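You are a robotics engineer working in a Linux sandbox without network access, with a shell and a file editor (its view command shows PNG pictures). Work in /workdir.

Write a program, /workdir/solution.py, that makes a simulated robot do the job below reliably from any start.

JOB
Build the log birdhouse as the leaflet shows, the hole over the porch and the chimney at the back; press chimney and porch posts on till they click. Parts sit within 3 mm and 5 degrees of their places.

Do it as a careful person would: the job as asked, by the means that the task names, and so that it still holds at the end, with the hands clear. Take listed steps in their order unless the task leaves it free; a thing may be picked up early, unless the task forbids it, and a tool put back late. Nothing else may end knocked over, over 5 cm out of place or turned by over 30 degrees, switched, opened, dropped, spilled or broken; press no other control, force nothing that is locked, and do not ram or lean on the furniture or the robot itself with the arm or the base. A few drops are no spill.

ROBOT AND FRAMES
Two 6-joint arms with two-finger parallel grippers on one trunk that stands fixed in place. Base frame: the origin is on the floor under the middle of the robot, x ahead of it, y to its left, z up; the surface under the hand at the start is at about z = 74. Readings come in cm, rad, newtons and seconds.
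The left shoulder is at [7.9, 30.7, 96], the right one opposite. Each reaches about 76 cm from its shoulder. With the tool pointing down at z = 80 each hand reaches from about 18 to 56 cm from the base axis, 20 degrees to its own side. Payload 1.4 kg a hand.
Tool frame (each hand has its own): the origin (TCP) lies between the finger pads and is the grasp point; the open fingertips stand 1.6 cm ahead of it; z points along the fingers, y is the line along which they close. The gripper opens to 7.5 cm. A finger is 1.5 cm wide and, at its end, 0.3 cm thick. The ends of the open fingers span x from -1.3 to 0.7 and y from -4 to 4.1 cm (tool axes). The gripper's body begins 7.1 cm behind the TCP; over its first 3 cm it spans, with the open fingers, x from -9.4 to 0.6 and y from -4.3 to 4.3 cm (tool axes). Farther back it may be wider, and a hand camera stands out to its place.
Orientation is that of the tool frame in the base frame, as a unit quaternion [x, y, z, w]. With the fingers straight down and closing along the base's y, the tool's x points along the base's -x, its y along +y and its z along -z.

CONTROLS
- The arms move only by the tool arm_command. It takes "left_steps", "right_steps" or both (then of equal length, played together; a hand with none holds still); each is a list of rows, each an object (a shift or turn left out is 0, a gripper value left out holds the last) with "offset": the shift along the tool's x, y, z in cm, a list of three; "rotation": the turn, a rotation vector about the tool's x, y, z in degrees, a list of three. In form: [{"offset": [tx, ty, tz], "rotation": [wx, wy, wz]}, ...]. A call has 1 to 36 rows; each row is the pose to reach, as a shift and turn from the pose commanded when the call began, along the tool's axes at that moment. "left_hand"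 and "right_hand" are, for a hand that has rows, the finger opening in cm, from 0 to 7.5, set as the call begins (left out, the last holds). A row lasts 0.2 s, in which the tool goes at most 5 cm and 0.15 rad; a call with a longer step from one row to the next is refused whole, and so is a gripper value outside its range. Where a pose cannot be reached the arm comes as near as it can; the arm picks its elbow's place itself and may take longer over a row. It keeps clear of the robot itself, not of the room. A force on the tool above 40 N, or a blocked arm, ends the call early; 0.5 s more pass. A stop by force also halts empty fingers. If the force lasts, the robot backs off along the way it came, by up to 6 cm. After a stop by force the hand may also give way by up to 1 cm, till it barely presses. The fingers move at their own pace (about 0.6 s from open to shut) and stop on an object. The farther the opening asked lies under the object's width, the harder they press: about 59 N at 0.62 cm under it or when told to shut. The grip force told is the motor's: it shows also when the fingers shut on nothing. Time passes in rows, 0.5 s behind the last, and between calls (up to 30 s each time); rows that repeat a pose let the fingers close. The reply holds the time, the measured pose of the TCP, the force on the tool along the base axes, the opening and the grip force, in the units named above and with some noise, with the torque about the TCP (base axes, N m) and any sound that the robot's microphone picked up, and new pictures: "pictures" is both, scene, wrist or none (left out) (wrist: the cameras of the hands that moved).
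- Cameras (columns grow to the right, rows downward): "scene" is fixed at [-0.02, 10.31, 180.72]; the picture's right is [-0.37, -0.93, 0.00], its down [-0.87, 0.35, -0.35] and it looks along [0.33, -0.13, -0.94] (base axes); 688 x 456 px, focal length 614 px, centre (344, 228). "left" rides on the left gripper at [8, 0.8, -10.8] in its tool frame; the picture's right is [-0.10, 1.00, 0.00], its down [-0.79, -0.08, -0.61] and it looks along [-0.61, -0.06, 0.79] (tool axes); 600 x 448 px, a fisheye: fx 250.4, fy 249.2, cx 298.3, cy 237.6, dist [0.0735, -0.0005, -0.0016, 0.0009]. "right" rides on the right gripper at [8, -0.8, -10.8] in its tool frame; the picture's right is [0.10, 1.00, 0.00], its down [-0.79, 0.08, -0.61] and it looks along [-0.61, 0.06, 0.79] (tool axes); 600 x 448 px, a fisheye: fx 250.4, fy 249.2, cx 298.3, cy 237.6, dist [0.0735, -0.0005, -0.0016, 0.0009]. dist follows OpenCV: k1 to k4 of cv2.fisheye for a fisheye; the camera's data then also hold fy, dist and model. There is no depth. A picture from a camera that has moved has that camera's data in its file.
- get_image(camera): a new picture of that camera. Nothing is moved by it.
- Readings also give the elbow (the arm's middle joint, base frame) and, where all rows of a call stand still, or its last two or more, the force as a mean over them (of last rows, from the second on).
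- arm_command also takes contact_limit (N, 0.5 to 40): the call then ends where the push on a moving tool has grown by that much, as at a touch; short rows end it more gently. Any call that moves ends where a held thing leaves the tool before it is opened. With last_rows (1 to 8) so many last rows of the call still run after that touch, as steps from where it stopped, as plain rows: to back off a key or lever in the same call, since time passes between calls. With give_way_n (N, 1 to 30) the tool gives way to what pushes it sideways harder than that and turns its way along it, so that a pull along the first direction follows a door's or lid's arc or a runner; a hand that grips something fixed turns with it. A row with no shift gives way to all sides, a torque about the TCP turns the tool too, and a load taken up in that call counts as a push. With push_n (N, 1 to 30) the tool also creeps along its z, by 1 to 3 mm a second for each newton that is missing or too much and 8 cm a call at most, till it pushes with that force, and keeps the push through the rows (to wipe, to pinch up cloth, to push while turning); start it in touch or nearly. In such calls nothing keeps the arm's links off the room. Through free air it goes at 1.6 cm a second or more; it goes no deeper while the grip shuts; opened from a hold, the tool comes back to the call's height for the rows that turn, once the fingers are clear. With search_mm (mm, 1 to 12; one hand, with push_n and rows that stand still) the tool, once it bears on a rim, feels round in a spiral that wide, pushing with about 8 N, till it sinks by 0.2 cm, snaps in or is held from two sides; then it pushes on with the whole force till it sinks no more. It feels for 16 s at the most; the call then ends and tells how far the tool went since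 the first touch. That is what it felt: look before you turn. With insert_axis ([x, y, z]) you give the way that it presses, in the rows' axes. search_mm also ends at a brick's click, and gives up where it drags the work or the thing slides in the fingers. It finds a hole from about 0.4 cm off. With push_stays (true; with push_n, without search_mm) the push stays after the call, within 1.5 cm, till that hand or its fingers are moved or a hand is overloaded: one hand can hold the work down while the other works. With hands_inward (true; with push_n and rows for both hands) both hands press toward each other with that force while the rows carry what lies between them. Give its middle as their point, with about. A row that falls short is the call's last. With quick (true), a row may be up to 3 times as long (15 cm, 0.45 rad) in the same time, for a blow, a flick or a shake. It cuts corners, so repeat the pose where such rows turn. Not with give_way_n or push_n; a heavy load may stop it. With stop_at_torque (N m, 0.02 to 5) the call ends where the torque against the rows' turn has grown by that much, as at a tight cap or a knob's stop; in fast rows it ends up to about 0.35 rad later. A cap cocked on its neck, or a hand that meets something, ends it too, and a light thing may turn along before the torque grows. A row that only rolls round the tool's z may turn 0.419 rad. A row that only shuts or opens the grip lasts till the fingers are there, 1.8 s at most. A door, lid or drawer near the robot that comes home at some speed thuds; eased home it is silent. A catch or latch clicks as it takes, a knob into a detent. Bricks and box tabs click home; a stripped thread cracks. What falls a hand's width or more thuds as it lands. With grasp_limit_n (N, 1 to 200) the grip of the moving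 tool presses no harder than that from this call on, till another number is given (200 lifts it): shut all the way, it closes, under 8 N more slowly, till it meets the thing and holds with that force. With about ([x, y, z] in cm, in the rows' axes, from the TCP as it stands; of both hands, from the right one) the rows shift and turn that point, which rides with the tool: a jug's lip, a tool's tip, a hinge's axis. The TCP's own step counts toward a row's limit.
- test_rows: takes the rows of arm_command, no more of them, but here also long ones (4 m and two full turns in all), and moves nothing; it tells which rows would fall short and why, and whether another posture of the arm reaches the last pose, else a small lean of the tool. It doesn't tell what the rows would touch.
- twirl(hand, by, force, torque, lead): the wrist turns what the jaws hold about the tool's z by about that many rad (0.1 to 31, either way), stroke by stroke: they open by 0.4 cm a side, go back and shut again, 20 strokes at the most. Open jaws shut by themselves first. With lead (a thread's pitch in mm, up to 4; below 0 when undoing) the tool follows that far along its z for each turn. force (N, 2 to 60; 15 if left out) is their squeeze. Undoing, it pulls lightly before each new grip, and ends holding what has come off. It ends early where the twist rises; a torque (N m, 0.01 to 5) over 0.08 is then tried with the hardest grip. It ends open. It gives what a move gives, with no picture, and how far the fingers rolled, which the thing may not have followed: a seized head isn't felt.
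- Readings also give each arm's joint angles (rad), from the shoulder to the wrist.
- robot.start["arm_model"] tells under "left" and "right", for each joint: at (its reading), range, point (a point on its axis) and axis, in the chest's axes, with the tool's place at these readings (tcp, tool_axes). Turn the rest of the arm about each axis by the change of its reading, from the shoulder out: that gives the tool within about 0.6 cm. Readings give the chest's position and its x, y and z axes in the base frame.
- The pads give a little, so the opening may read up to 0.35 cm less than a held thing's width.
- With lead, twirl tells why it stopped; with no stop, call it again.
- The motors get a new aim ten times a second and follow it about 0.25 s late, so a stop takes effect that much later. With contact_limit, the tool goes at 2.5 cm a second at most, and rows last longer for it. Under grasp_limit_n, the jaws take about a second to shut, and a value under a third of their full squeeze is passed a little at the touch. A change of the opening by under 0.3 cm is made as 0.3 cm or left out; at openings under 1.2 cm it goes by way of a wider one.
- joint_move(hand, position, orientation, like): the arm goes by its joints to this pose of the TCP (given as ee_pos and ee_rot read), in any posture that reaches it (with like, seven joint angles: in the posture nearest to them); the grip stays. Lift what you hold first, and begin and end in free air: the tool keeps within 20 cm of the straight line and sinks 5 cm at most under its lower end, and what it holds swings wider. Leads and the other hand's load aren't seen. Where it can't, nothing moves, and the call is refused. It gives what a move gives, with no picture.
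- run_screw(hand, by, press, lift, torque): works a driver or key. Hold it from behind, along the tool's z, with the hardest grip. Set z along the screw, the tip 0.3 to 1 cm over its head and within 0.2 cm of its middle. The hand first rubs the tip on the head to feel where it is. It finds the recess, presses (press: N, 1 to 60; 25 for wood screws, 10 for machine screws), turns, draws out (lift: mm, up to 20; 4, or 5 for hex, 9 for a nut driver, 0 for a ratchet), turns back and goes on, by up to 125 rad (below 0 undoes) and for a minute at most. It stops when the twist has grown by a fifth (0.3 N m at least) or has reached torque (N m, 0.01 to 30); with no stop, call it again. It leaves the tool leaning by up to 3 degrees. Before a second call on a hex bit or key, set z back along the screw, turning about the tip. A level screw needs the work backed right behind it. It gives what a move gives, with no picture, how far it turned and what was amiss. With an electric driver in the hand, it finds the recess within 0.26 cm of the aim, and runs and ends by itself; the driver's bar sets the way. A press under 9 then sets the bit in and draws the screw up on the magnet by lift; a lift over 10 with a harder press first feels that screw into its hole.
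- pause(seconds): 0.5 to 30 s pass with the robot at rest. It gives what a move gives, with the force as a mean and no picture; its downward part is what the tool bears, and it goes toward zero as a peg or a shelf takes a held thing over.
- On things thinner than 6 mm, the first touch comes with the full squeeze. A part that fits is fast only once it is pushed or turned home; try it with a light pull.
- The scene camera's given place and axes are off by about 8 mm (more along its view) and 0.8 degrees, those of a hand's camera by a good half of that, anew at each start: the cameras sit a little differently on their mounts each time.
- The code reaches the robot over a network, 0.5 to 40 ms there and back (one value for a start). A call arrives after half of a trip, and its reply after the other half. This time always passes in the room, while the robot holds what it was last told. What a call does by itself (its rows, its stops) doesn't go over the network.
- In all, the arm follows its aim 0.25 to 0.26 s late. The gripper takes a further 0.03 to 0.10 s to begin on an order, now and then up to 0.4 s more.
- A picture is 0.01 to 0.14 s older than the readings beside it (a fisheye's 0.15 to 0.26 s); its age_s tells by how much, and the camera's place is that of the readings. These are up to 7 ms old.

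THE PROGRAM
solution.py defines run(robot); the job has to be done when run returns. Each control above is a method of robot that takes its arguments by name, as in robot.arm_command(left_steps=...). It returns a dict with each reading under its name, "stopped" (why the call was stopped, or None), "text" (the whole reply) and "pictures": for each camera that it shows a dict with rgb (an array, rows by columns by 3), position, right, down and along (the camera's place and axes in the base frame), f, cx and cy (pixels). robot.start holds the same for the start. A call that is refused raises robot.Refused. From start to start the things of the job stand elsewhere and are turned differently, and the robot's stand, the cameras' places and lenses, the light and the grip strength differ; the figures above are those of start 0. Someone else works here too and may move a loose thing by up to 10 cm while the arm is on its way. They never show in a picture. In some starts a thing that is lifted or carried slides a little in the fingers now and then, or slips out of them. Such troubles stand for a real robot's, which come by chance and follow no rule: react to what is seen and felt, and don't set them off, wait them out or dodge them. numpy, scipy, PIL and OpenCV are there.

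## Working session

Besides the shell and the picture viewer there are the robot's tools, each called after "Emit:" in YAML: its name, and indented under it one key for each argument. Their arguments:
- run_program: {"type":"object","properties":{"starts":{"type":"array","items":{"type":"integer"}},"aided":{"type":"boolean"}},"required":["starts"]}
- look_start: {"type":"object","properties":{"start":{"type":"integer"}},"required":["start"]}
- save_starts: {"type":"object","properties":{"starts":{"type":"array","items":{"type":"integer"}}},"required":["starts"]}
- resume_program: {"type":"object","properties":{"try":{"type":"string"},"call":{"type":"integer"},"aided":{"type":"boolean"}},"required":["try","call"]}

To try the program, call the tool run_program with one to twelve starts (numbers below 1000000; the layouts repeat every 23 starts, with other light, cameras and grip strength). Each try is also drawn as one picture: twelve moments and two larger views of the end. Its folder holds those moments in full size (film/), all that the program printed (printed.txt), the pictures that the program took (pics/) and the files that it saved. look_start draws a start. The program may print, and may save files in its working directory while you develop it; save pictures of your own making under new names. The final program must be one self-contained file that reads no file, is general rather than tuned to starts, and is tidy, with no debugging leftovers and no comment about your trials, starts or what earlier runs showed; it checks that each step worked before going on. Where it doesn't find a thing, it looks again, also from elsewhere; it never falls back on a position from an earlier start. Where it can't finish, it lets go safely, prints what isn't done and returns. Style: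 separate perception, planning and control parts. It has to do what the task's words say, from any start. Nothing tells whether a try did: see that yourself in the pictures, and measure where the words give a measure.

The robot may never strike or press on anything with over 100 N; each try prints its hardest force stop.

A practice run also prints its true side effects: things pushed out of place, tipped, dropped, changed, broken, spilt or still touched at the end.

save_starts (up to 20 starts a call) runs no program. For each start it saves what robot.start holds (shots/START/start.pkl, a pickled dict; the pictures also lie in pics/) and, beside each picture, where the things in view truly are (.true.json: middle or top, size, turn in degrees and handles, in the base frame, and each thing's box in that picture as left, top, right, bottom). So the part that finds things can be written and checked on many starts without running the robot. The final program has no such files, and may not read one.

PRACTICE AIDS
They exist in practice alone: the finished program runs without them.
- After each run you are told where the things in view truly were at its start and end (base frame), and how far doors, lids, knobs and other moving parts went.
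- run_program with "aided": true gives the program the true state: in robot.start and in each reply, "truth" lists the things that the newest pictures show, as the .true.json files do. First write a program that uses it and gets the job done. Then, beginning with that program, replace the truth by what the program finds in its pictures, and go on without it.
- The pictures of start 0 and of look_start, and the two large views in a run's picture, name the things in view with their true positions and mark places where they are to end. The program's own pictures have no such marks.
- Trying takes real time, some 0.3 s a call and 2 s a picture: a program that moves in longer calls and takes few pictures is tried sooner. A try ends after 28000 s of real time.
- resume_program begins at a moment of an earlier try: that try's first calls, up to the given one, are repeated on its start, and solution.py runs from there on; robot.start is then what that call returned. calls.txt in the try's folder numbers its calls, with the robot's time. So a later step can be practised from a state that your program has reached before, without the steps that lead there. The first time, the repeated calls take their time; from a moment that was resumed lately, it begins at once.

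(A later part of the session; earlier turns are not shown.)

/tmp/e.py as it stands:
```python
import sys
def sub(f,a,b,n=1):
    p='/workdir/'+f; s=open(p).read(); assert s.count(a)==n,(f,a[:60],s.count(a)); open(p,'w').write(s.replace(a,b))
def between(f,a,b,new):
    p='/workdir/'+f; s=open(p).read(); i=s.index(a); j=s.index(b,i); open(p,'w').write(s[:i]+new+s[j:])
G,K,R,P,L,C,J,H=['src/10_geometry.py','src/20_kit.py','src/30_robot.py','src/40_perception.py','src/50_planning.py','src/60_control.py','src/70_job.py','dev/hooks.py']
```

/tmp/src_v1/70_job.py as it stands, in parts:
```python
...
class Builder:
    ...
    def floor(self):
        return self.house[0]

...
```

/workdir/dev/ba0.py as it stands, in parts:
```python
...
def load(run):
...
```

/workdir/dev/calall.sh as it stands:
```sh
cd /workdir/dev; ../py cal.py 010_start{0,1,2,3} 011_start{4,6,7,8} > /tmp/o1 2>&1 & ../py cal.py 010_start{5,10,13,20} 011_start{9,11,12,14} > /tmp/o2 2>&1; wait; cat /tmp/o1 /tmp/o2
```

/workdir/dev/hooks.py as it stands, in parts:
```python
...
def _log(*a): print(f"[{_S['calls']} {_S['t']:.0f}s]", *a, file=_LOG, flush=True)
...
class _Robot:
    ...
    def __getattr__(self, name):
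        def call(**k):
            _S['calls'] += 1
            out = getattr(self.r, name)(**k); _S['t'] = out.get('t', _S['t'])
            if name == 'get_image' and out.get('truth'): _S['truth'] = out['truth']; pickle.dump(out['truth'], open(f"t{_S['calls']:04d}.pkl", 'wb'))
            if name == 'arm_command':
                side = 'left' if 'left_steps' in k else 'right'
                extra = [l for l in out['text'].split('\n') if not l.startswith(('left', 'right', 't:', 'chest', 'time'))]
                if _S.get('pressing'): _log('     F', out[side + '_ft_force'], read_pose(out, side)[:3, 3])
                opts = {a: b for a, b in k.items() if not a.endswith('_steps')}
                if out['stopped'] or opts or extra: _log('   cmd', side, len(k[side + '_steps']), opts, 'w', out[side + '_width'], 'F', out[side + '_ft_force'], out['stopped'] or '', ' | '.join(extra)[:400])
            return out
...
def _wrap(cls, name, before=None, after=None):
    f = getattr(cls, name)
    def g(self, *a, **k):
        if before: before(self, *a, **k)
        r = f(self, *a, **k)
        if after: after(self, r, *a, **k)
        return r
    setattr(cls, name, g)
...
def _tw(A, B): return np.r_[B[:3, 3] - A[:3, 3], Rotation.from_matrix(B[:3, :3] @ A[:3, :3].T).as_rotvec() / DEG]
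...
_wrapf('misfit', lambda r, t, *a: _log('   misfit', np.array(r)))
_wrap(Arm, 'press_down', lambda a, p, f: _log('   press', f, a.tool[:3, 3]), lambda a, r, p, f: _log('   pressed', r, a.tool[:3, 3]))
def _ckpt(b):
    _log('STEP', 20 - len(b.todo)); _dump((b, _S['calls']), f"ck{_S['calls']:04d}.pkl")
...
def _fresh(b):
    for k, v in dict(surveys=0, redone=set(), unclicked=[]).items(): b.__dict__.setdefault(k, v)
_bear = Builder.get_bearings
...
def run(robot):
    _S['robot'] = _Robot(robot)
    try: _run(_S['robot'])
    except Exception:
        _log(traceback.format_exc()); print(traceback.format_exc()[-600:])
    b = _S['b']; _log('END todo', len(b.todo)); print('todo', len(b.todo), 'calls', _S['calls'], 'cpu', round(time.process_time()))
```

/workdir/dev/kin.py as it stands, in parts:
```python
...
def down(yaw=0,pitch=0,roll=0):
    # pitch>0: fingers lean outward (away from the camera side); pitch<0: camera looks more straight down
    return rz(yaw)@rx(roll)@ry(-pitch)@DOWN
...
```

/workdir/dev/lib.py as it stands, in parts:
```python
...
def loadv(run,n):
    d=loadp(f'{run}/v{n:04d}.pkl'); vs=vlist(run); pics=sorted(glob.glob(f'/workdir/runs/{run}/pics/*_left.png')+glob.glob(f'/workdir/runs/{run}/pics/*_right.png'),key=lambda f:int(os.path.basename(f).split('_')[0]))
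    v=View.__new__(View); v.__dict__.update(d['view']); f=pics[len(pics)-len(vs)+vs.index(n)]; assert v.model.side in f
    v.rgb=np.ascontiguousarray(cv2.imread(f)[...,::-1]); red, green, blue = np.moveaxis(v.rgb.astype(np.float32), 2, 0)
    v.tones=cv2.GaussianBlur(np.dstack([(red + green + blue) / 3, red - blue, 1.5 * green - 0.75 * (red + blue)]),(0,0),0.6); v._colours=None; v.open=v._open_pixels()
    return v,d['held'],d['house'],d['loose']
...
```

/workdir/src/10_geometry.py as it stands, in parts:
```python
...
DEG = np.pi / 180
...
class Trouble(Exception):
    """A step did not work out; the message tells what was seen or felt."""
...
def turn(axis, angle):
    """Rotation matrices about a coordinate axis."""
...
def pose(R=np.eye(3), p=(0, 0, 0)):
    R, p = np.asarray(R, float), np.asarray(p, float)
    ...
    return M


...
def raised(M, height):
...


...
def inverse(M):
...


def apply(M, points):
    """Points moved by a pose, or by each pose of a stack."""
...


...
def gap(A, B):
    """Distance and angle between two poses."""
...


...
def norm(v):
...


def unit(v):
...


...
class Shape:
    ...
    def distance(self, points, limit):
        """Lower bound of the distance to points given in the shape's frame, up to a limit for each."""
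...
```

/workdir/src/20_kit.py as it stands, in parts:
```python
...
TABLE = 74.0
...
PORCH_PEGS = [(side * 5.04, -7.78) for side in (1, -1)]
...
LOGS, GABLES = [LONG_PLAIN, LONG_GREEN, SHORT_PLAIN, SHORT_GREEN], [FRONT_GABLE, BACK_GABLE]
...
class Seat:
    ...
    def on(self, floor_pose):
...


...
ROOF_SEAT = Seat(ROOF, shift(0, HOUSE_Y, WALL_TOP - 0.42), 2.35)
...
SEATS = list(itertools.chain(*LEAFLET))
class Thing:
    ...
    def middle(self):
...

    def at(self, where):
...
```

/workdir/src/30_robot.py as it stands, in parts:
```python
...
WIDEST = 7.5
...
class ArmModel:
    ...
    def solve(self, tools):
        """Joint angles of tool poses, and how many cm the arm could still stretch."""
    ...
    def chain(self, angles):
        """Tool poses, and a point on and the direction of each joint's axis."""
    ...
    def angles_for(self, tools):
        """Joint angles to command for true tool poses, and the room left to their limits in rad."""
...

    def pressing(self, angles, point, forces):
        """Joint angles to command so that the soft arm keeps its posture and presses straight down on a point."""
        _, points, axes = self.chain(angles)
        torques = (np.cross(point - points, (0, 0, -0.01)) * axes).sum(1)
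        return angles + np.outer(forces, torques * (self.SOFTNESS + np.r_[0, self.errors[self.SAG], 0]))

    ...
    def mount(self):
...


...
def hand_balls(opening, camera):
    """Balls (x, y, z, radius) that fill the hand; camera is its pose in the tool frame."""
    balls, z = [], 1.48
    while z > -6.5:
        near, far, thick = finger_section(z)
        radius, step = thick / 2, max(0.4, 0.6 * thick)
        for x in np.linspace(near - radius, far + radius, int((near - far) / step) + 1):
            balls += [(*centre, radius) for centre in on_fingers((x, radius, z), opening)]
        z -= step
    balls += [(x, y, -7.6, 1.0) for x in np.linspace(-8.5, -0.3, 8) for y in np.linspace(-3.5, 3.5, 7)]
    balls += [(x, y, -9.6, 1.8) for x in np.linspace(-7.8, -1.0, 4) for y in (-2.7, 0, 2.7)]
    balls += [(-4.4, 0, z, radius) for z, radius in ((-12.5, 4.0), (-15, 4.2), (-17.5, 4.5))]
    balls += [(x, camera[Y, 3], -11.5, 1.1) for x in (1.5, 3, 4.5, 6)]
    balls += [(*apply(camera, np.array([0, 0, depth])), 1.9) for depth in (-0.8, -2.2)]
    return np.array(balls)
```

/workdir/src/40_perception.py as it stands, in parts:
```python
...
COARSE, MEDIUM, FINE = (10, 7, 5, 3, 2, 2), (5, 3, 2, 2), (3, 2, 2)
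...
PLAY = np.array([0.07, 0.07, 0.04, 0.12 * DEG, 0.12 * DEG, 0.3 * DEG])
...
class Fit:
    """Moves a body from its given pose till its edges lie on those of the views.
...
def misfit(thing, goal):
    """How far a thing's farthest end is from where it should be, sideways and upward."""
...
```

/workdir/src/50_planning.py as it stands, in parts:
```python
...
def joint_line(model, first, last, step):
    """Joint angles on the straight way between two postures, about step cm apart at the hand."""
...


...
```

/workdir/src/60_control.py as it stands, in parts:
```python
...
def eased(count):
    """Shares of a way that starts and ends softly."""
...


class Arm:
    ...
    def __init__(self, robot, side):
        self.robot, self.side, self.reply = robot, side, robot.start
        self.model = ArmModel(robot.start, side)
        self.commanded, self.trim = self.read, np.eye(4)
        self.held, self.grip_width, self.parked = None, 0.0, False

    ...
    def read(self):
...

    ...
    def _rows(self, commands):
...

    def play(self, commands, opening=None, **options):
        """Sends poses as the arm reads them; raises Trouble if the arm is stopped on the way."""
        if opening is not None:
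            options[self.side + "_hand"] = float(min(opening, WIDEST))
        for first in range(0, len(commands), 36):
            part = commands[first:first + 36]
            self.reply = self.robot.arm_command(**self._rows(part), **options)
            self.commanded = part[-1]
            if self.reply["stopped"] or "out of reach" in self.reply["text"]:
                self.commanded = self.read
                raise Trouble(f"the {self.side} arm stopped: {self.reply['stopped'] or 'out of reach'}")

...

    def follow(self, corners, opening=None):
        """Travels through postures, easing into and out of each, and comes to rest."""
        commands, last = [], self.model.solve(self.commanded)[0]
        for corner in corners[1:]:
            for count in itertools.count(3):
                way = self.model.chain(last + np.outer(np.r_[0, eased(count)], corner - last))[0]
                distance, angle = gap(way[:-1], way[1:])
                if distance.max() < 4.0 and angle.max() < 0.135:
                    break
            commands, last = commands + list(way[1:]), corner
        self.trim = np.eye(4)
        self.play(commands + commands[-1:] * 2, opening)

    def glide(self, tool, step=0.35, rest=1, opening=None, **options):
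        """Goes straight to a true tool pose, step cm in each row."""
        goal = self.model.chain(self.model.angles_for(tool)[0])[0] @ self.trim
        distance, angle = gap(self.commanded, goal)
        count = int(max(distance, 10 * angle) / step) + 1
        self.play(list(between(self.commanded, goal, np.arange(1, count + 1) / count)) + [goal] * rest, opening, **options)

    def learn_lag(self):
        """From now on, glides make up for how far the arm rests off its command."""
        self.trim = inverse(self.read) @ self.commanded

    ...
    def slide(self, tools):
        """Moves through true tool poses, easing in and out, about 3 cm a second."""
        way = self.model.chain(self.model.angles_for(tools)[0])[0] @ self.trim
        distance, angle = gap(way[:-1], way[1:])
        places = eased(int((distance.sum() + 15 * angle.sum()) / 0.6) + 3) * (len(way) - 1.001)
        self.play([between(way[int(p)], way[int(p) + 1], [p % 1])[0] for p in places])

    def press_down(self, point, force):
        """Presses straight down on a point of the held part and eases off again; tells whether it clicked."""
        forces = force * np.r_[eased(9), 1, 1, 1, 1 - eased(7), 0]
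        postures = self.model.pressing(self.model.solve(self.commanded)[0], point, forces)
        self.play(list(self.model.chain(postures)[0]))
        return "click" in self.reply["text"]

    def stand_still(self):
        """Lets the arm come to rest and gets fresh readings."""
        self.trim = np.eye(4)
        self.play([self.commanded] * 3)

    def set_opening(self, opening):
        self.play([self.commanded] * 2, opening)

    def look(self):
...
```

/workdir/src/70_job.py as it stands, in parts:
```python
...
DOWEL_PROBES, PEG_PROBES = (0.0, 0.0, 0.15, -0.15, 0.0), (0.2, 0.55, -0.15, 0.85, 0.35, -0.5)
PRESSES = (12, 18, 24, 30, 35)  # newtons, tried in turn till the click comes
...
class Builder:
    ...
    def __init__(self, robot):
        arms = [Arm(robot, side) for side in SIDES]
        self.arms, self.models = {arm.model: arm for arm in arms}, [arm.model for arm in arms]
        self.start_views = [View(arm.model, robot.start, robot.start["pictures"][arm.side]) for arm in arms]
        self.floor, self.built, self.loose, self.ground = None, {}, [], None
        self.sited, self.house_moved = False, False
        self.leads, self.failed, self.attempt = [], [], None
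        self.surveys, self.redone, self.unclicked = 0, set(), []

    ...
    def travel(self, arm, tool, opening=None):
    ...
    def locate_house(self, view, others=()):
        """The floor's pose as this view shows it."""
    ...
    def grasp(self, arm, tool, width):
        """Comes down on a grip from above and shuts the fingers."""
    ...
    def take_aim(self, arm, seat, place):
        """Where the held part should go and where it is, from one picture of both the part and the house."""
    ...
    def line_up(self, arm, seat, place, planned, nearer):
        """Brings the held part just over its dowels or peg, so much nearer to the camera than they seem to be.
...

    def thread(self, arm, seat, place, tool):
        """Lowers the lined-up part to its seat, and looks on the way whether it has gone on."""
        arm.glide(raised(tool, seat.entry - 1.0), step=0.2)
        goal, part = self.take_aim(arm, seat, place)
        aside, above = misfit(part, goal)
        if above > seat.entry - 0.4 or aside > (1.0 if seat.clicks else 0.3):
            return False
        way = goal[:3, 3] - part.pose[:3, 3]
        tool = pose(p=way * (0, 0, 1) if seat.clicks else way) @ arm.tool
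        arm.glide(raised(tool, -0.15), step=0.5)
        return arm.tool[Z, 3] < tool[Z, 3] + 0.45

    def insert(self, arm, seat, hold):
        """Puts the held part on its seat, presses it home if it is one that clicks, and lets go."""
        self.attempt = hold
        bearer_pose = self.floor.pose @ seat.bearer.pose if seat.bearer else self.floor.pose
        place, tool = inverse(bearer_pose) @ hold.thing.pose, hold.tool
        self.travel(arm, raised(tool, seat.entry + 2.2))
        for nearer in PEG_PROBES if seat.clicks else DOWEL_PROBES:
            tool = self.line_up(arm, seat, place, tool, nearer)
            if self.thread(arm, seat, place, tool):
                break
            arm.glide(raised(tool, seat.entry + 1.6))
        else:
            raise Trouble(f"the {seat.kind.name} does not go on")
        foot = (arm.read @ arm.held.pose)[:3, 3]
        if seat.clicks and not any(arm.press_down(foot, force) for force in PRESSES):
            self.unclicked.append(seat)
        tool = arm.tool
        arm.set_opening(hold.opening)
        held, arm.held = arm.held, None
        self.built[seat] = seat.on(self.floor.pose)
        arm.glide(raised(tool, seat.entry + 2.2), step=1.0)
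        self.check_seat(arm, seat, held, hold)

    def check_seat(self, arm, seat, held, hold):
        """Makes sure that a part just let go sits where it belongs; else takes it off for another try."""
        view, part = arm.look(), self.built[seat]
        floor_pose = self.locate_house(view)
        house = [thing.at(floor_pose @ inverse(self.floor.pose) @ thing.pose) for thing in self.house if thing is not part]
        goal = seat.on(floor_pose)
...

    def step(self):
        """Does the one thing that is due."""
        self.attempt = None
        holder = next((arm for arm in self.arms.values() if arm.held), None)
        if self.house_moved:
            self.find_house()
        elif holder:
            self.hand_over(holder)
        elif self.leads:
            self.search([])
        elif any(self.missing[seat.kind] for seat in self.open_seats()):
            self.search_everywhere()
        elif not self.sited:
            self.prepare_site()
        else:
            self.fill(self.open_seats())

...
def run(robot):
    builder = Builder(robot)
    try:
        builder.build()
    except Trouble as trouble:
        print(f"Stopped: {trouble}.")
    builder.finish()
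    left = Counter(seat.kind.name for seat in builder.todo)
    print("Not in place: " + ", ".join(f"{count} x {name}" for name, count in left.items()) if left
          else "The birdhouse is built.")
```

View /tmp/m1.png

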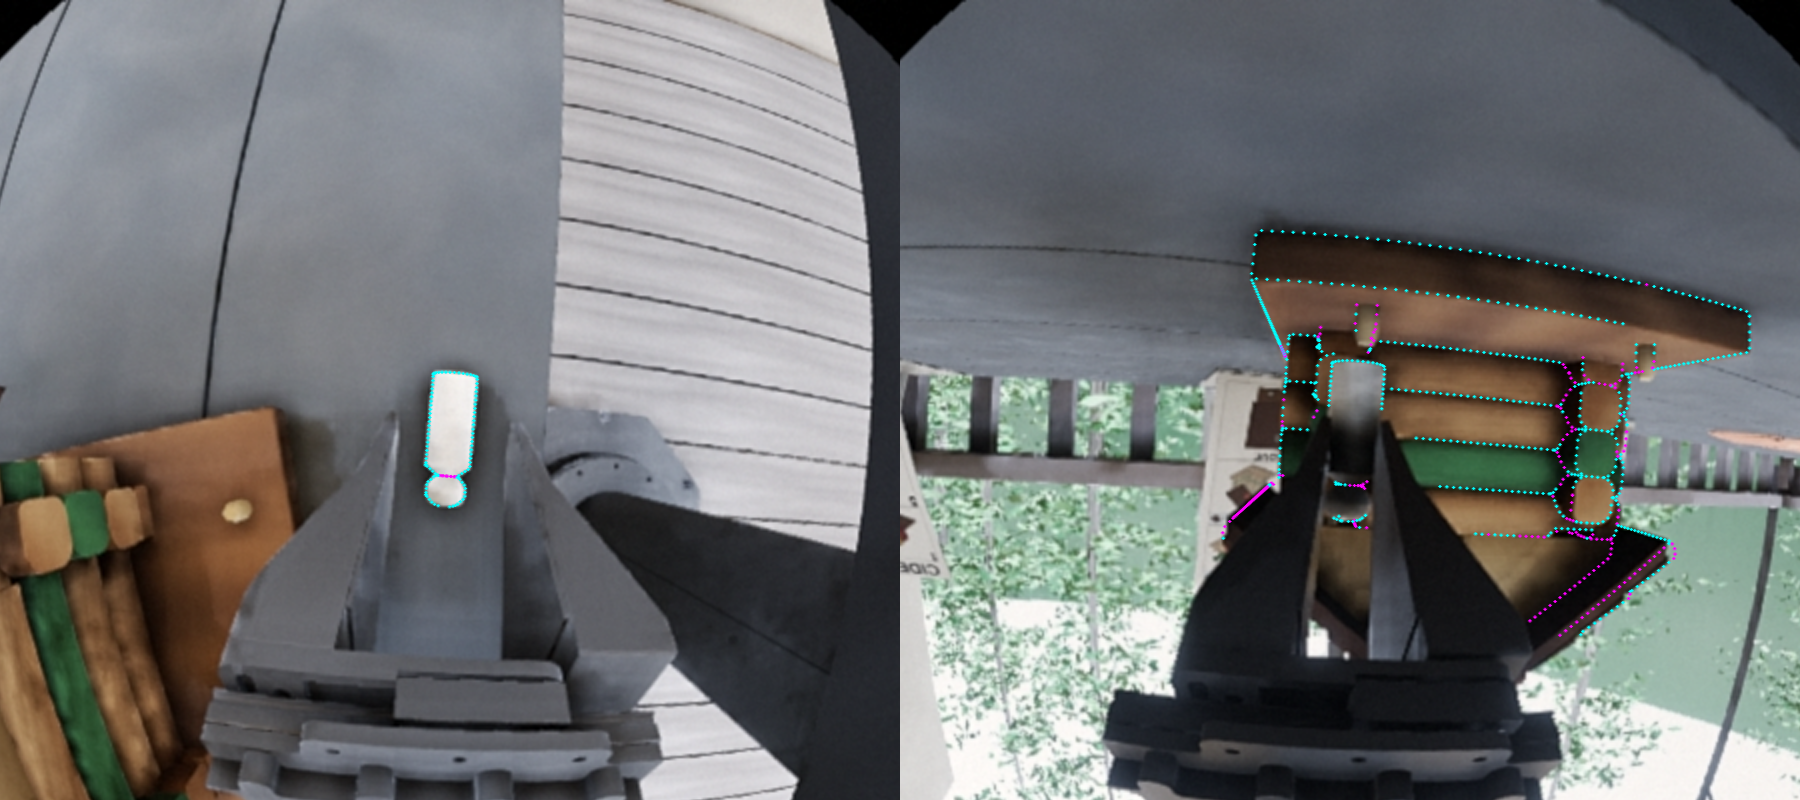

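```bash
cd /workdir; cat > /tmp/t.py <<'E'
from lib import *
run='021_start1'
v,held,house,loose=loadv(run,660)
tool=raised(v.tool,-3.5+0.13-0.1); balls=hand_balls(3.3,v.model.mount()); pts=apply(tool,balls[:,:3])
print(tool)
for t in house[:2]+house[-2:]+loose:
    d=t.shape.distance(apply(inverse(t.pose),pts),15)-balls[:,3]; print(t.kind.name,t.middle,d.min().round(2),balls[d.argmin()],pts[d.argmin()])
print(apply(house[0].pose,np.array([(*p,2.5) for p in PORCH_PEGS])))
print(apply(tool,np.array([(-9.4,y,z) for y in(4.3,-4.3) for z in(-6.3,-7.1,-10.1)])))
E
./py /tmp/t.py
```

```text
[[  0.    -1.     0.01  30.36]
 [ -0.82  -0.    -0.57 -12.81]
 [  0.57  -0.01  -0.82  75.94]
 [  0.     0.     0.     1.  ]]
floor [44.11 -3.74 79.38] 0.67 [-8.5 -3.5 -7.6  1. ] [33.8  -1.48 77.31]
long plain log [50.52 -2.17 76.6 ] 10.5 [ -4.4   0.  -17.5   4.5] [30.23  0.83 87.75]
roof [46.49 -3.15 88.65] 2.72 [ -4.4   0.  -17.5   4.5] [30.23  0.83 87.75]
chimney [50.21 -2.24 94.77] 10.5 [ -4.4   0.  -17.5   4.5] [30.23  0.83 87.75]
porch post [70.78 35.93 74.8 ] 10.5 [ -4.4   0.  -17.5   4.5] [30.23  0.83 87.75]
porch post [ 30.13 -13.44  74.8 ] 0.61 [-0.35  1.78  1.48  0.13] [ 28.59 -13.39  74.52]
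[[ 37.76 -10.5   76.5 ]
 [ 35.35  -0.71  76.5 ]]
[[26.01 -1.52 75.68]
 [26.01 -1.06 76.34]
 [25.98  0.66 78.8 ]
 [34.61 -1.48 75.73]
 [34.61 -1.02 76.39]
 [34.58  0.7  78.85]]
```

Emit:
resume_program:
  try: "021_start1"
  call: 680
  aided: true

```text
start 1: the program ran to its end; ended at 997 s after 11 calls; force stops 0; side effects: none; picture: runs/022_start1/film.png
truly, at the start (base frame, cm): birdhouse floor middle [52.0, -2.3, 79.4], turned -96.0 degrees; long plain log middle [35.5, 0.8, 75.0], turned -108.0 degrees; long plain log middle [56.8, 11.8, 75.0], turned 0.0 degrees; short plain log middle [37.8, -16.3, 75.0], turned -10.0 degrees; short plain log middle [38.0, -21.5, 75.0], turned 0.0 degrees; long plain log middle [36.7, 11.1, 75.0], turned 1.0 degrees; long plain log middle [57.5, 15.5, 75.0], turned 0.0 degrees; short green log middle [38.5, -26.7, 75.0], turned -11.0 degrees; short green log middle [52.8, -37.9, 75.0], turned 2.0 degrees; long green log middle [38.2, 16.6, 75.0], turned 12.0 degrees; long green log middle [59.7, 29.3, 75.0], turned -8.0 degrees; short plain log middle [36.3, -32.2, 75.0], turned 7.0 degrees; short plain log middle [37.4, -39.5, 75.0], turned 28.0 degrees; long plain log middle [38.4, 23.7, 75.0], turned -6.0 degrees; long plain log middle [57.1, 22.8, 75.0], turned 1.0 degrees; gable with a hole middle [41.7, 31.2, 77.7], turned -4.0 degrees
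truly, at the end (base frame, cm): birdhouse floor middle [44.6, -3.6, 79.4], turned -76.0 degrees; long plain log middle [42.8, -4.0, 76.6], turned -76.0 degrees; short plain log middle [45.6, 2.4, 81.6], turned 14.0 degrees; short plain log middle [48.2, -8.3, 77.6], turned 14.0 degrees; long plain log middle [42.9, -4.0, 82.6], turned -77.0 degrees; long plain log middle [51.0, -2.0, 78.6], turned -76.0 degrees; short green log middle [45.6, 2.3, 79.6], turned 15.0 degrees; short green log middle [48.3, -8.4, 79.6], turned 14.0 degrees; long green log middle [42.9, -4.0, 80.6], turned -76.0 degrees; long green log middle [51.0, -2.0, 80.6], turned -76.0 degrees; short plain log middle [45.7, 2.3, 77.6], turned 14.0 degrees; short plain log middle [48.2, -8.4, 81.6], turned 14.0 degrees; long plain log middle [42.9, -4.1, 78.6], turned -76.0 degrees; long plain log middle [51.0, -1.9, 76.6], turned -77.0 degrees; gable with a hole middle [43.0, -4.1, 87.2], turned -76.0 degrees; plain gable middle [51.2, -2.0, 87.2], turned -76.0 degrees
```

```bash
cd /workdir; grep -vE "^(left|right_|chest|right joints|t:)" runs/022_start1/log.txt | cut -c1-520
```

```text
[655 0s] t: 989.9
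right hand out of reach, approached as far as the arm can: row 8 (row 8: the arm would meet the robot's body; short by 0.6 cm and 0.017 rad)
heard: snap
[655 0s] start [ 35.7 -10.7  77.9] [-1.5, -0.8, 24.8] None 989.9 ["right hand out of reach, approached as far as the arm can: row 8 (row 8: the arm would meet the robot's body; short by 0.6 cm and 0.017 rad)", 'heard: snap']
[656 991s] joint_move [ 36.41 -10.34  78.93] [-1.2, 0.0, 3.6] None 990.7 []
[656 991s] [ 0.71  0.36  0.93  1.25 -2.57 -0.36]
[657 991s] 24 [ 30.76 -13.97  73.57] [ 39.91  64.52 142.35 114.01 -16.92 -17.6 ] [-147.99  -28.    -11.74  -11.75  -88.   -118.01] every row is in reach
[658 991s] 27 [ 30.08 -14.43  73.14] [ 39.91  64.36 142.45 112.22 -16.62 -17.58] [-147.99  -28.    -11.74  -11.75  -88.   -118.01] every row is in reach
[659 991s] 30 [ 29.4  -14.9   72.73] [ 39.91  64.2  142.54 110.43 -16.33 -17.56] [-147.99  -28.    -11.74  -11.75  -88.   -118.01] every row is in reach
[660 991s] 35 [ 28.23 -15.69  72.11] [ 39.91  63.93 142.71 107.45 -15.83 -17.52] [-147.99  -28.    -11.74  -11.75  -88.   -118.01] right hand would fall short: row 8, 9 (row 8: the arm would meet the robot's body; short by 0.8 cm and 0.035 rad; no clear posture reaches the last pose from here; it does with the tool turned by [0.209, 0.07, 0.14] rad about the base axes)
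[661 992s]    cmd right 2 {'right_hand': 3.3} w 3.32 F [-1.7, -0.2, 0.9]  
[661 992s] open [ 35.91 -10.59  78.28] [-1.7, -0.2, 0.9] None 991.8 []
[662 993s] up [ 35.65 -10.76  80.85] [1.3, 0.9, -1.0] None 993.1 []
[662 993s] [-0.05 -0.06 -0.15  0.05  0.    0.15]
[663 994s] jm [ 35.75 -10.74  81.44] [1.1, 0.1, -2.6] None 993.9 []
[663 994s] [ 0.05 -0.04 -0.06  0.04  0.1   0.16]
[664 995s] [ 0.05 -0.02 -0.02  0.06 -0.05  0.16]
[665 996s] jm [ 35.68 -10.73  81.95] [0.9, -0.1, -1.7] None 995.8 []
[665 996s] [-0.02 -0.03 -0.05  0.05  0.    0.15]
[666 997s] [-0.02 -0.02 -0.05  0.06 -0.05  0.16]
```

```bash
cd /workdir; cat > /tmp/t.py <<'E'
from lib import *
import re
for run in ('019_start1','019_start2','019_start4'):
    L=open(f'/workdir/runs/{run}/log.txt').read().split('\n'); last=None
    for i,l in enumerate(L):
        m=re.match(r'\[(\d+) \d+s\]\s+SEAT (\d+) sup (\S+) \[\s*(\S+)\s+(\S+?)\s*\]',l)
        if m and float(m[5])>0.12:
            t=pickle.load(open(f'/workdir/runs/{run}/t{int(m[1]):04d}.pkl','rb')); s=SEATS[int(m[2])]; z=TABLE+s.pose[2,3]+s.kind.shape.middle[2]
            fl=t[0]; c=apply(pose(turn(Z,fl['yaw']*DEG),(*fl['centre'][:2],TABLE))@s.pose,s.kind.shape.middle)
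            o=min(t,key=lambda x:norm(np.array(x['centre'])-c))
            g=[x for x in L[i-6:i] if 'glide miss' in x][-2]
            print(run,m[1],m[2],m[3],m[4],m[5],'| true',o['name'],np.array(o['centre'])-c,o['tilt'],o['foot_top_z'],'|',g[-62:])
E
./py /tmp/t.py
```

```text
019_start1 332 7 0.94/169 0.14 0.23 | true short green log [ 0.   -0.02  0.3 ] 3 [78.6, 81.3] | miss [ 0.07 -0.01  0.39 -0.09 -0.23 -0.02] F [-1.7, -1.8, 4.7]
019_start1 495 13 0.74/190 0.08 0.22 | true long plain log [-0.05  0.04  0.2 ] 10 [81.6, 84.1] |  miss [ 0.07  0.01  0.42 -0.19  0.13 -0.1 ] F [-1.7, 1.4, 4.4]
019_start2 253 3 0.92/160 0.08 0.31 | true short plain log [-0.11  0.12  0.5 ] 0 [77.1, 79.1] | e miss [ 0.02 -0.02  0.37  0.02 -0.24 -0.  ] F [0.0, 0.3, 8.5]
019_start2 286 4 0.88/176 0.06 0.47 | true long plain log [-0.04 -0.02  0.3 ] 2 [77.6, 80.2] |  miss [-0.14  0.06  0.51  0.41 -0.05 -0.03] F [0.6, -1.2, 6.5]
019_start2 361 7 0.94/169 0.11 0.19 | true short green log [-0.01 -0.08  0.3 ] 3 [78.6, 81.3] | e miss [ 0.05 -0.08  0.37  0.23  0.14  0.02] F [1.9, 0.6, 9.1]
019_start2 434 10 0.92/168 0.04 0.15 | true short plain log [-0.04  0.01  0.2 ] 10 [80.6, 83.1] |  glide miss [0.09 0.04 0.45 0.12 0.01 0.01] F [0.4, -0.2, 7.6]
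019_start4 349 8 0.71/182 0.06 0.17 | true long green log [-0.   0.   0.3] 10 [79.6, 82.1] |  miss [ 0.02 -0.05  0.45 -0.02  0.15 -0.04] F [-2.2, 0.6, 6.5]
019_start4 445 12 0.76/183 0.08 0.25 | true long plain log [-0.   0.   0.2] 7 [81.5, 84.1] |  miss [ 0.04 -0.02  0.37 -0.14 -0.17  0.03] F [0.5, -1.1, 6.2]
019_start4 523 15 0.88/84 0.25 0.19 | true gable with a hole [-0.05  0.04 -0.06] 0 [83.6, 90.9] |  miss [-0.03 -0.07  0.54 -0.38 -0.44  0.08] F [0.7, -1.1, 8.3]
```

```bash
cd /workdir; cat > /tmp/p.py <<'E'
from e import *
sub(R,'''    def pressing(self, angles, point, forces):
        """Joint angles to command so that the soft arm keeps its posture and presses straight down on a point."""
        _, points, axes = self.chain(angles)
        torques = (np.cross(point - points, (0, 0, -0.01)) * axes).sum(1)
''','''    def pressing(self, angles, point, direction, forces):
        """Joint angles to command so that the soft arm keeps its posture and presses on a point."""
        _, points, axes = self.chain(angles)
        torques = (np.cross(point - points, direction) * axes).sum(1) / 100
''')
sub(R,'''    balls += [(x, y, -9.6, 1.8)''','''    balls += [(-9.1, y, -6.6, 0.5) for y in np.linspace(-4.1, 4.1, 9)]
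    balls += [(x, y, -6.9, 0.5) for x in (-7.6, -2.5, 0.3) for y in (-4.1, 4.1)]
    balls += [(x, y, -9.6, 1.8)''')
sub(C,"self.held, self.grip_width, self.parked = None, 0.0, False","self.held, self.grip_width, self.parked, self.clicked = None, 0.0, False, False")
between(C,"    def play(","    def follow(",'''    def play(self, commands, opening=None):
        """Sends poses as the arm reads them; raises Trouble if the arm is stopped on the way."""
        hand = {} if opening is None else {self.side + "_hand": float(min(opening, WIDEST))}
        for first in range(0, len(commands), 36):
            part = commands[first:first + 36]
            self.reply = self.robot.arm_command(**self._rows(part), **hand)
            self.commanded, text = part[-1], self.reply["text"]
            self.clicked |= any(sound in text.partition("heard:")[2] for sound in ("snap", "click"))
            reason = self.reply["stopped"] or "out of reach" in text and "out of reach"
            if reason:
                self.relax()
                raise Trouble(f"the {self.side} arm stopped: {reason}")

    def relax(self):
        """Makes the present pose the command, so that the arm presses on nothing."""
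        self.commanded, self.trim = self.read, np.eye(4)
        with contextlib.suppress(self.robot.Refused):
            self.reply = self.robot.joint_move(
                hand=self.side, position=self.reply[self.side + "_ee_pos"],
                orientation=self.reply[self.side + "_ee_rot"], like=self.reply[self.side + "_joint angles"])

    def can_reach(self, postures):
        """Asks the robot whether it can take these postures, one after the other."""
        try:
            return "fall short" not in self.robot.test_rows(**self._rows(self.model.chain(postures[:36])[0]))["text"]
        except self.robot.Refused:
            return True

    def can_follow(self, corners):
        return self.can_reach(np.vstack([joint_line(self.model, a, b, 25)[1:] for a, b in zip(corners, corners[1:])]))

''')
between(C,"    def glide(","    def learn_lag(",'''    def _command_for(self, tools):
        return self.model.chain(self.model.angles_for(tools)[0])[0] @ self.trim

    def glide(self, tool, step=0.35, rest=1):
        """Goes straight to a true tool pose, step cm in each row."""
        goal = self._command_for(tool)
        distance, angle = gap(self.commanded, goal)
        count = int(max(distance, 10 * angle) / step) + 1
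        self.play(list(between(self.commanded, goal, np.arange(1, count + 1) / count)) + [goal] * rest)

    def sway_down(self, tool, height, width):
        """Sinks the last bit to a pose in small circles, so that edges slip past each other."""
        self.glide(raised(tool, height), step=0.5, rest=0)
        shares = np.arange(1, 22) / 21
        across, size = unit(tool[:3, Y] * (1, 1, 0)), width * np.minimum(1, 7 * (1 - shares))
        offsets = (np.outer(size * np.sin(7 * np.pi * shares), across)
                   + np.outer(0.6 * size * np.cos(7 * np.pi * shares), np.cross(across, (0, 0, 1))))
        self.play(list(self._command_for(raised(pose(p=offsets) @ tool, height * (1 - shares)))))

''')
sub(C,"way = self.model.chain(self.model.angles_for(tools)[0])[0] @ self.trim","way = self._command_for(tools)")
between(C,"    def press_down(","    def stand_still(",'''    def press_down(self, point, force):
        """Presses down on a point of the held part and eases off again.

        Where the command for that would run into the robot's body, the push slants toward the fingers' way.
        """
        forces, ahead = force * np.r_[eased(9), 1, 1, 1, 1 - eased(7), 0], unit(self.read[:3, Z] * (1, 1, 0))
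        for slant in (0.0, 0.2, 0.4):
            postures = self.model.pressing(self.model.solve(self.commanded)[0], point, slant * ahead - (0, 0, 1), forces)
            if self.can_reach(postures[[4, 8]]):
                break
        with contextlib.suppress(Trouble):
            self.play(list(self.model.chain(postures)[0]))

''')
between(J,"    def thread(","    def step(self)",'''    def thread(self, arm, seat, place, tool):
        """Lowers the lined-up part to its seat, and looks on the way whether it has gone on."""
        arm.glide(raised(tool, seat.entry - 1.0), step=0.2)
        if arm.clicked:
            return True
        goal, part = self.take_aim(arm, seat, place)
        aside, above = misfit(part, goal)
        if above > seat.entry - 0.4 or aside > (1.0 if seat.clicks else 0.3):
            return False
        way = goal[:3, 3] - part.pose[:3, 3]
        tool = pose(p=way * (0, 0, 1) if seat.clicks else way) @ arm.tool
        if seat.kind in LOGS:
            arm.sway_down(raised(tool, -0.2), 1.1, 0.3)
        else:
            arm.glide(raised(tool, -0.1), step=0.5)
        return seat.clicks or arm.tool[Z, 3] < tool[Z, 3] + 0.6

    def press_home(self, arm, seat):
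        """Presses the part on its peg harder and harder till it clicks."""
        for force in PRESSES:
            if not arm.clicked:
                arm.press_down((arm.read @ arm.held.pose)[:3, 3], force)
        if not arm.clicked:
            self.faults[seat] = "did not click"

    def insert(self, arm, seat, hold):
        """Puts the held part on its seat, lets go and makes sure that it sits."""
        self.attempt, arm.clicked = hold, False
        bearer_pose = self.floor.pose @ seat.bearer.pose if seat.bearer else self.floor.pose
        place, tool = inverse(bearer_pose) @ hold.thing.pose, hold.tool
        self.travel(arm, raised(tool, seat.entry + 2.2))
        for nearer in PEG_PROBES if seat.clicks else DOWEL_PROBES:
            tool = self.line_up(arm, seat, place, tool, nearer)
            if self.thread(arm, seat, place, tool):
                break
            arm.glide(raised(tool, seat.entry + 1.6))
        else:
            raise Trouble(f"the {seat.kind.name} does not go on")
        if seat.clicks:
            self.press_home(arm, seat)
        self.let_go(arm, seat, hold.opening)

    def let_go(self, arm, seat, opening):
        """Leaves the part on its seat. If it is seen to sit too high, it is taken again and worked down."""
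        tool, arm.held, self.built[seat] = arm.tool, None, seat.on(self.floor.pose)
        for sway in (0.4, 0.55, 0.7, None):
            arm.set_opening(opening)
            arm.glide(raised(tool, min(seat.entry + 2.2, 6.0)), step=1.0)
            if self.height_over_seat(arm.look(), seat) < (0.13 if seat.kind in LOGS else 0.4) or seat.clicks:
                break
            if sway is None or not self.grasp(arm, tool, arm.grip_width):
                self.faults[seat] = "sits too high"
                arm.set_opening(opening)
                break
            arm.sway_down(raised(tool, -0.6), 1.2, sway)
        arm.glide(raised(tool, seat.entry + 2.2), step=1.0, rest=0)

    def height_over_seat(self, view, seat):
        """How much too high a part lies that has been put on the house."""
        part = self.built[seat]
        floor_pose = self.locate_house(view)
        house = [thing.at(floor_pose @ inverse(self.floor.pose) @ thing.pose) for thing in self.house if thing is not part]
        goal = seat.on(floor_pose)
        fit = Fit([view], [goal], house, PLAY * (2, 2, 4, 8, 8, 4), MEDIUM, restarts=6)
        if seat is ROOF_SEAT and fit.support > 0.5:
            part.pose = self.floor.pose @ inverse(floor_pose) @ fit.pose
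        self.note(seat, fit)
        return misfit(part.at(fit.pose), goal.pose)[1]

    def note(self, *a):
        pass

''')
sub(J,"self.surveys, self.redone, self.unclicked = 0, set(), []","self.surveys, self.faults = 0, {}")
sub(J,"arm.glide(raised(tool, min(seat.entry + 2.2, 6.0)), step=1.0)","arm.glide(raised(tool, seat.entry + 2.2), step=1.0)")
sub(J,'''                self.faults[seat] = "sits too high"
                arm.set_opening(opening)
                break
            arm.sway_down(raised(tool, -0.6), 1.2, sway)
        arm.glide(raised(tool, seat.entry + 2.2), step=1.0, rest=0)
''','''                self.faults[seat] = "sat too high when it was let go"
                break
            arm.sway_down(raised(tool, -0.6), 1.2, sway)
''')
sub(J,'''            if sway is None or not self.grasp(arm, tool, arm.grip_width):
                self.faults[seat] = "sat too high when it was let go"
                break
            arm.sway_down(raised(tool, -0.6), 1.2, sway)
''','''            if sway is None:
                self.faults[seat] = "sat too high when it was let go"
            elif self.grasp(arm, tool, arm.grip_width):
                arm.sway_down(raised(tool, -0.6), 1.2, sway)
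''')
sub(J,'''    left = Counter(seat.kind.name for seat in builder.todo)
''','''    for seat, fault in builder.faults.items():
        print(f"A {seat.kind.name} {fault}.")
    left = Counter(seat.kind.name for seat in builder.todo)
''')
sub(H,"dict(surveys=0, redone=set(), unclicked=[])","dict(surveys=0, faults={})")
sub(H,"_log('   pressed', r, a.tool[:3, 3])","_log('   pressed', a.clicked, a.tool[:3, 3])")
sub(H,"if not l.startswith(('left', 'right', 't:', 'chest', 'time'))]","if not l.startswith(('left_', 'right_', 'left joints', 'right joints', 't:', 'chest', 'time'))]")
sub(H,"def _ckpt(b):","_wrap(Arm, 'sway_down', after=lambda a, r, t, *x: _log('     sway', x, _tw(t, a.tool), 'F', a.reply[a.side + '_ft_force']))\n_wrap(Builder, 'line_up', lambda b, a, s, p, t, n: n and _log('   probe', n))\ndef _ckpt(b):")
sub(H,"    for k, v in dict(","    for a in b.arms.values(): a.__dict__.setdefault('clicked', False)\n    for k, v in dict(")
E
cd /tmp && python3 p.py && cd /workdir && ./build dev && ./py dry.py 1 2>&1 | tail -3; sed -i 's/print(traceback.format_exc()\[-600:\])/print(traceback.format_exc()[-300:])/' dev/hooks.py
cat > dev/cal.py.new <<'E'
E
rm dev/cal.py.new; time bash dev/calall.sh 2>&1 | grep -vE "resid|^01" | cut -c1-260
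```

```text
2665 solution.py
1 [44. -2.] -72 [ 9.  0. 10.] clr slidel17 l1 l0 r0 r1 l1 l0 r0 r1 l1 l0 r0 r1 l1 l0 l1 l1 rr1 lr0 lr1 lr1
   r(52,-40 0.82) gwah(26,26 0.92) pg(49,25 0.92) pp(21,36 0.90) pp(28,39 0.91) c(60,31 0.84) 20
   leads [] peg [0.38] hole [0.84, 0.09]
   r(57,-26 0.84) gwah(41,31 0.90) pg(53,36 0.92) pp(71,36 0.83) pp(34,42 0.93) c(57,41 0.71) 20
   leads [] peg [0.39] hole [0.82, 0.07]
   pg(43,26 0.90) gwah(38,20 0.90) pp(40,32 0.93) pp(30,37 0.88) c(57,27 0.82) r(51,-40 0.70) 20
   leads [] peg [0.53] hole [0.08, 0.89]
   MISSED short green log [ 32.9 -53.3  75. ]
   gwah(31,20 0.89) pg(55,24 0.94) pp(40,39 0.85) pp(26,26 0.88) c(36,32 0.83) r(56,-45 0.79) 20
   leads [] peg [0.36] hole [0.95, 0.2]
   r(57,-21 0.84) gwah(41,36 0.88) pg(59,34 0.92) pp(45,52 0.95) pp(66,42 0.87) c(55,42 0.81) sgl(36,-23 0.75) 20
   leads [] peg [0.44] hole [0.8, 0.08]
   gwah(46,41 0.94) pg(51,48 0.91) pp(59,54 0.85) pp(63,45 0.84) r(59,-19 0.80) c(39,-41 0.66) 20
   leads [] peg [0.4] hole [0.85, 0.02]
   r(56,-29 0.83) gwah(35,31 0.86) pp(64,32 0.82) pp(59,40 0.88) pg(52,31 0.80) 19
   leads [('chimney', 35.0, -51.0, 0.54), ('chimney', 30.0, -51.0, 0.49), ('chimney', 52.0, 36.0, 0.43)] peg [0.5] hole [0.63, 0.05]
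   r(66,-36 0.82) gwah(41,26 0.91) pp(29,26 0.89) spl(38,-17 0.74) c(56,31 0.69) 18
   leads [('plain gable', 59.0, 26.0, 0.9), ('porch post', 74.0, -20.0, 0.48), ('porch post', 73.0, -62.0, 0.46)] peg [0.32] hole [0.86]
   r(59,-33 0.80) gwah(44,26 0.93) pg(64,28 0.93) pp(34,33 0.89) pp(28,0 0.94) c(55,36 0.82) spl(37,-36 0.75) sgl(38,-32 0.73) 20
   leads [] peg [0.49] hole [0.86, 0.12]
   r(54,-27 0.80) pg(52,34 0.94) gwah(35,32 0.92) pp(24,18 0.89) c(43,47 0.85) spl(31,-31 0.73) 19
   leads [('porch post', 21.0, -50.0, 0.28), ('porch post', 18.0, -46.0, 0.18), ('porch post', 18.0, -42.0, 0.19)] peg [0.39] hole [0.14, 0.86]
   gwah(40,26 0.94) pg(61,26 0.96) pp(57,41 0.86) pp(50,37 0.86) r(57,-38 0.78) 19
   leads [('chimney', 51.0, 29.0, 0.57), ('chimney', 38.0, -61.0, 0.52), ('chimney', 33.0, -61.0, 0.52)] peg [0.3] hole [0.88, 0.16]
   r(59,-29 0.83) gwah(44,32 0.90) pg(65,34 0.92) pp(41,43 0.90) pp(56,49 0.82) c(65,44 0.82) spl(39,-36 0.70) 20
   leads [] peg [0.45] hole [0.9, 0.05]
   gwah(33,36 0.94) pg(62,31 0.95) pp(50,42 0.91) pp(43,45 0.87) c(70,36 0.79) r(53,-34 0.72) 20
   leads [] peg [0.42] hole [0.76, 0.08]
   gwah(40,30 0.93) pg(63,34 0.94) pp(50,35 0.95) pp(38,40 0.93) c(47,43 0.81) spl(38,-32 0.74) r(59,-34 0.72) 20
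   leads [] peg [0.4] hole [0.91, 0.03]
   gwah(34,31 0.92) pg(53,31 0.94) pp(67,40 0.80) pp(37,49 0.89) r(51,-25 0.79) c(43,38 0.68) 20
   leads [] peg [0.51] hole [0.78, 0.09]
   pg(58,31 0.95) gwah(41,36 0.86) pp(43,43 0.88) pp(62,38 0.80) lgl(31,19 0.73) spl(34,-36 0.71) lpl(53,19 0.73) c(57,47 0.75) r(51,-29 0.77) 20
   leads [] peg [0.36] hole [0.09, 0.86]
real	4m51.845s
user	8m47.209s
sys	0m0.723s
```

```bash
cd /workdir && ls && wc -l src/*.py dev/hooks.py solution.py && ./build dev && tail -5 solution.py && ls -d */ | head -50
```

```text
build
dev
pics
py
runs
shots
solution.py
src
start0
   240 src/10_geometry.py
   169 src/20_kit.py
   181 src/30_robot.py
   781 src/40_perception.py
   517 src/50_planning.py
   150 src/60_control.py
   528 src/70_job.py
    98 dev/hooks.py
  2665 solution.py
  5329 total
2665 solution.py
    _S['robot'] = _Robot(robot)
    try: _run(_S['robot'])
    except Exception:
        _log(traceback.format_exc()); print(traceback.format_exc()[-300:])
    b = _S['b']; _log('END todo', len(b.todo)); print('todo', len(b.todo), 'calls', _S['calls'], 'cpu', round(time.process_time()))
dev/
pics/
runs/
shots/
src/
start0/
```

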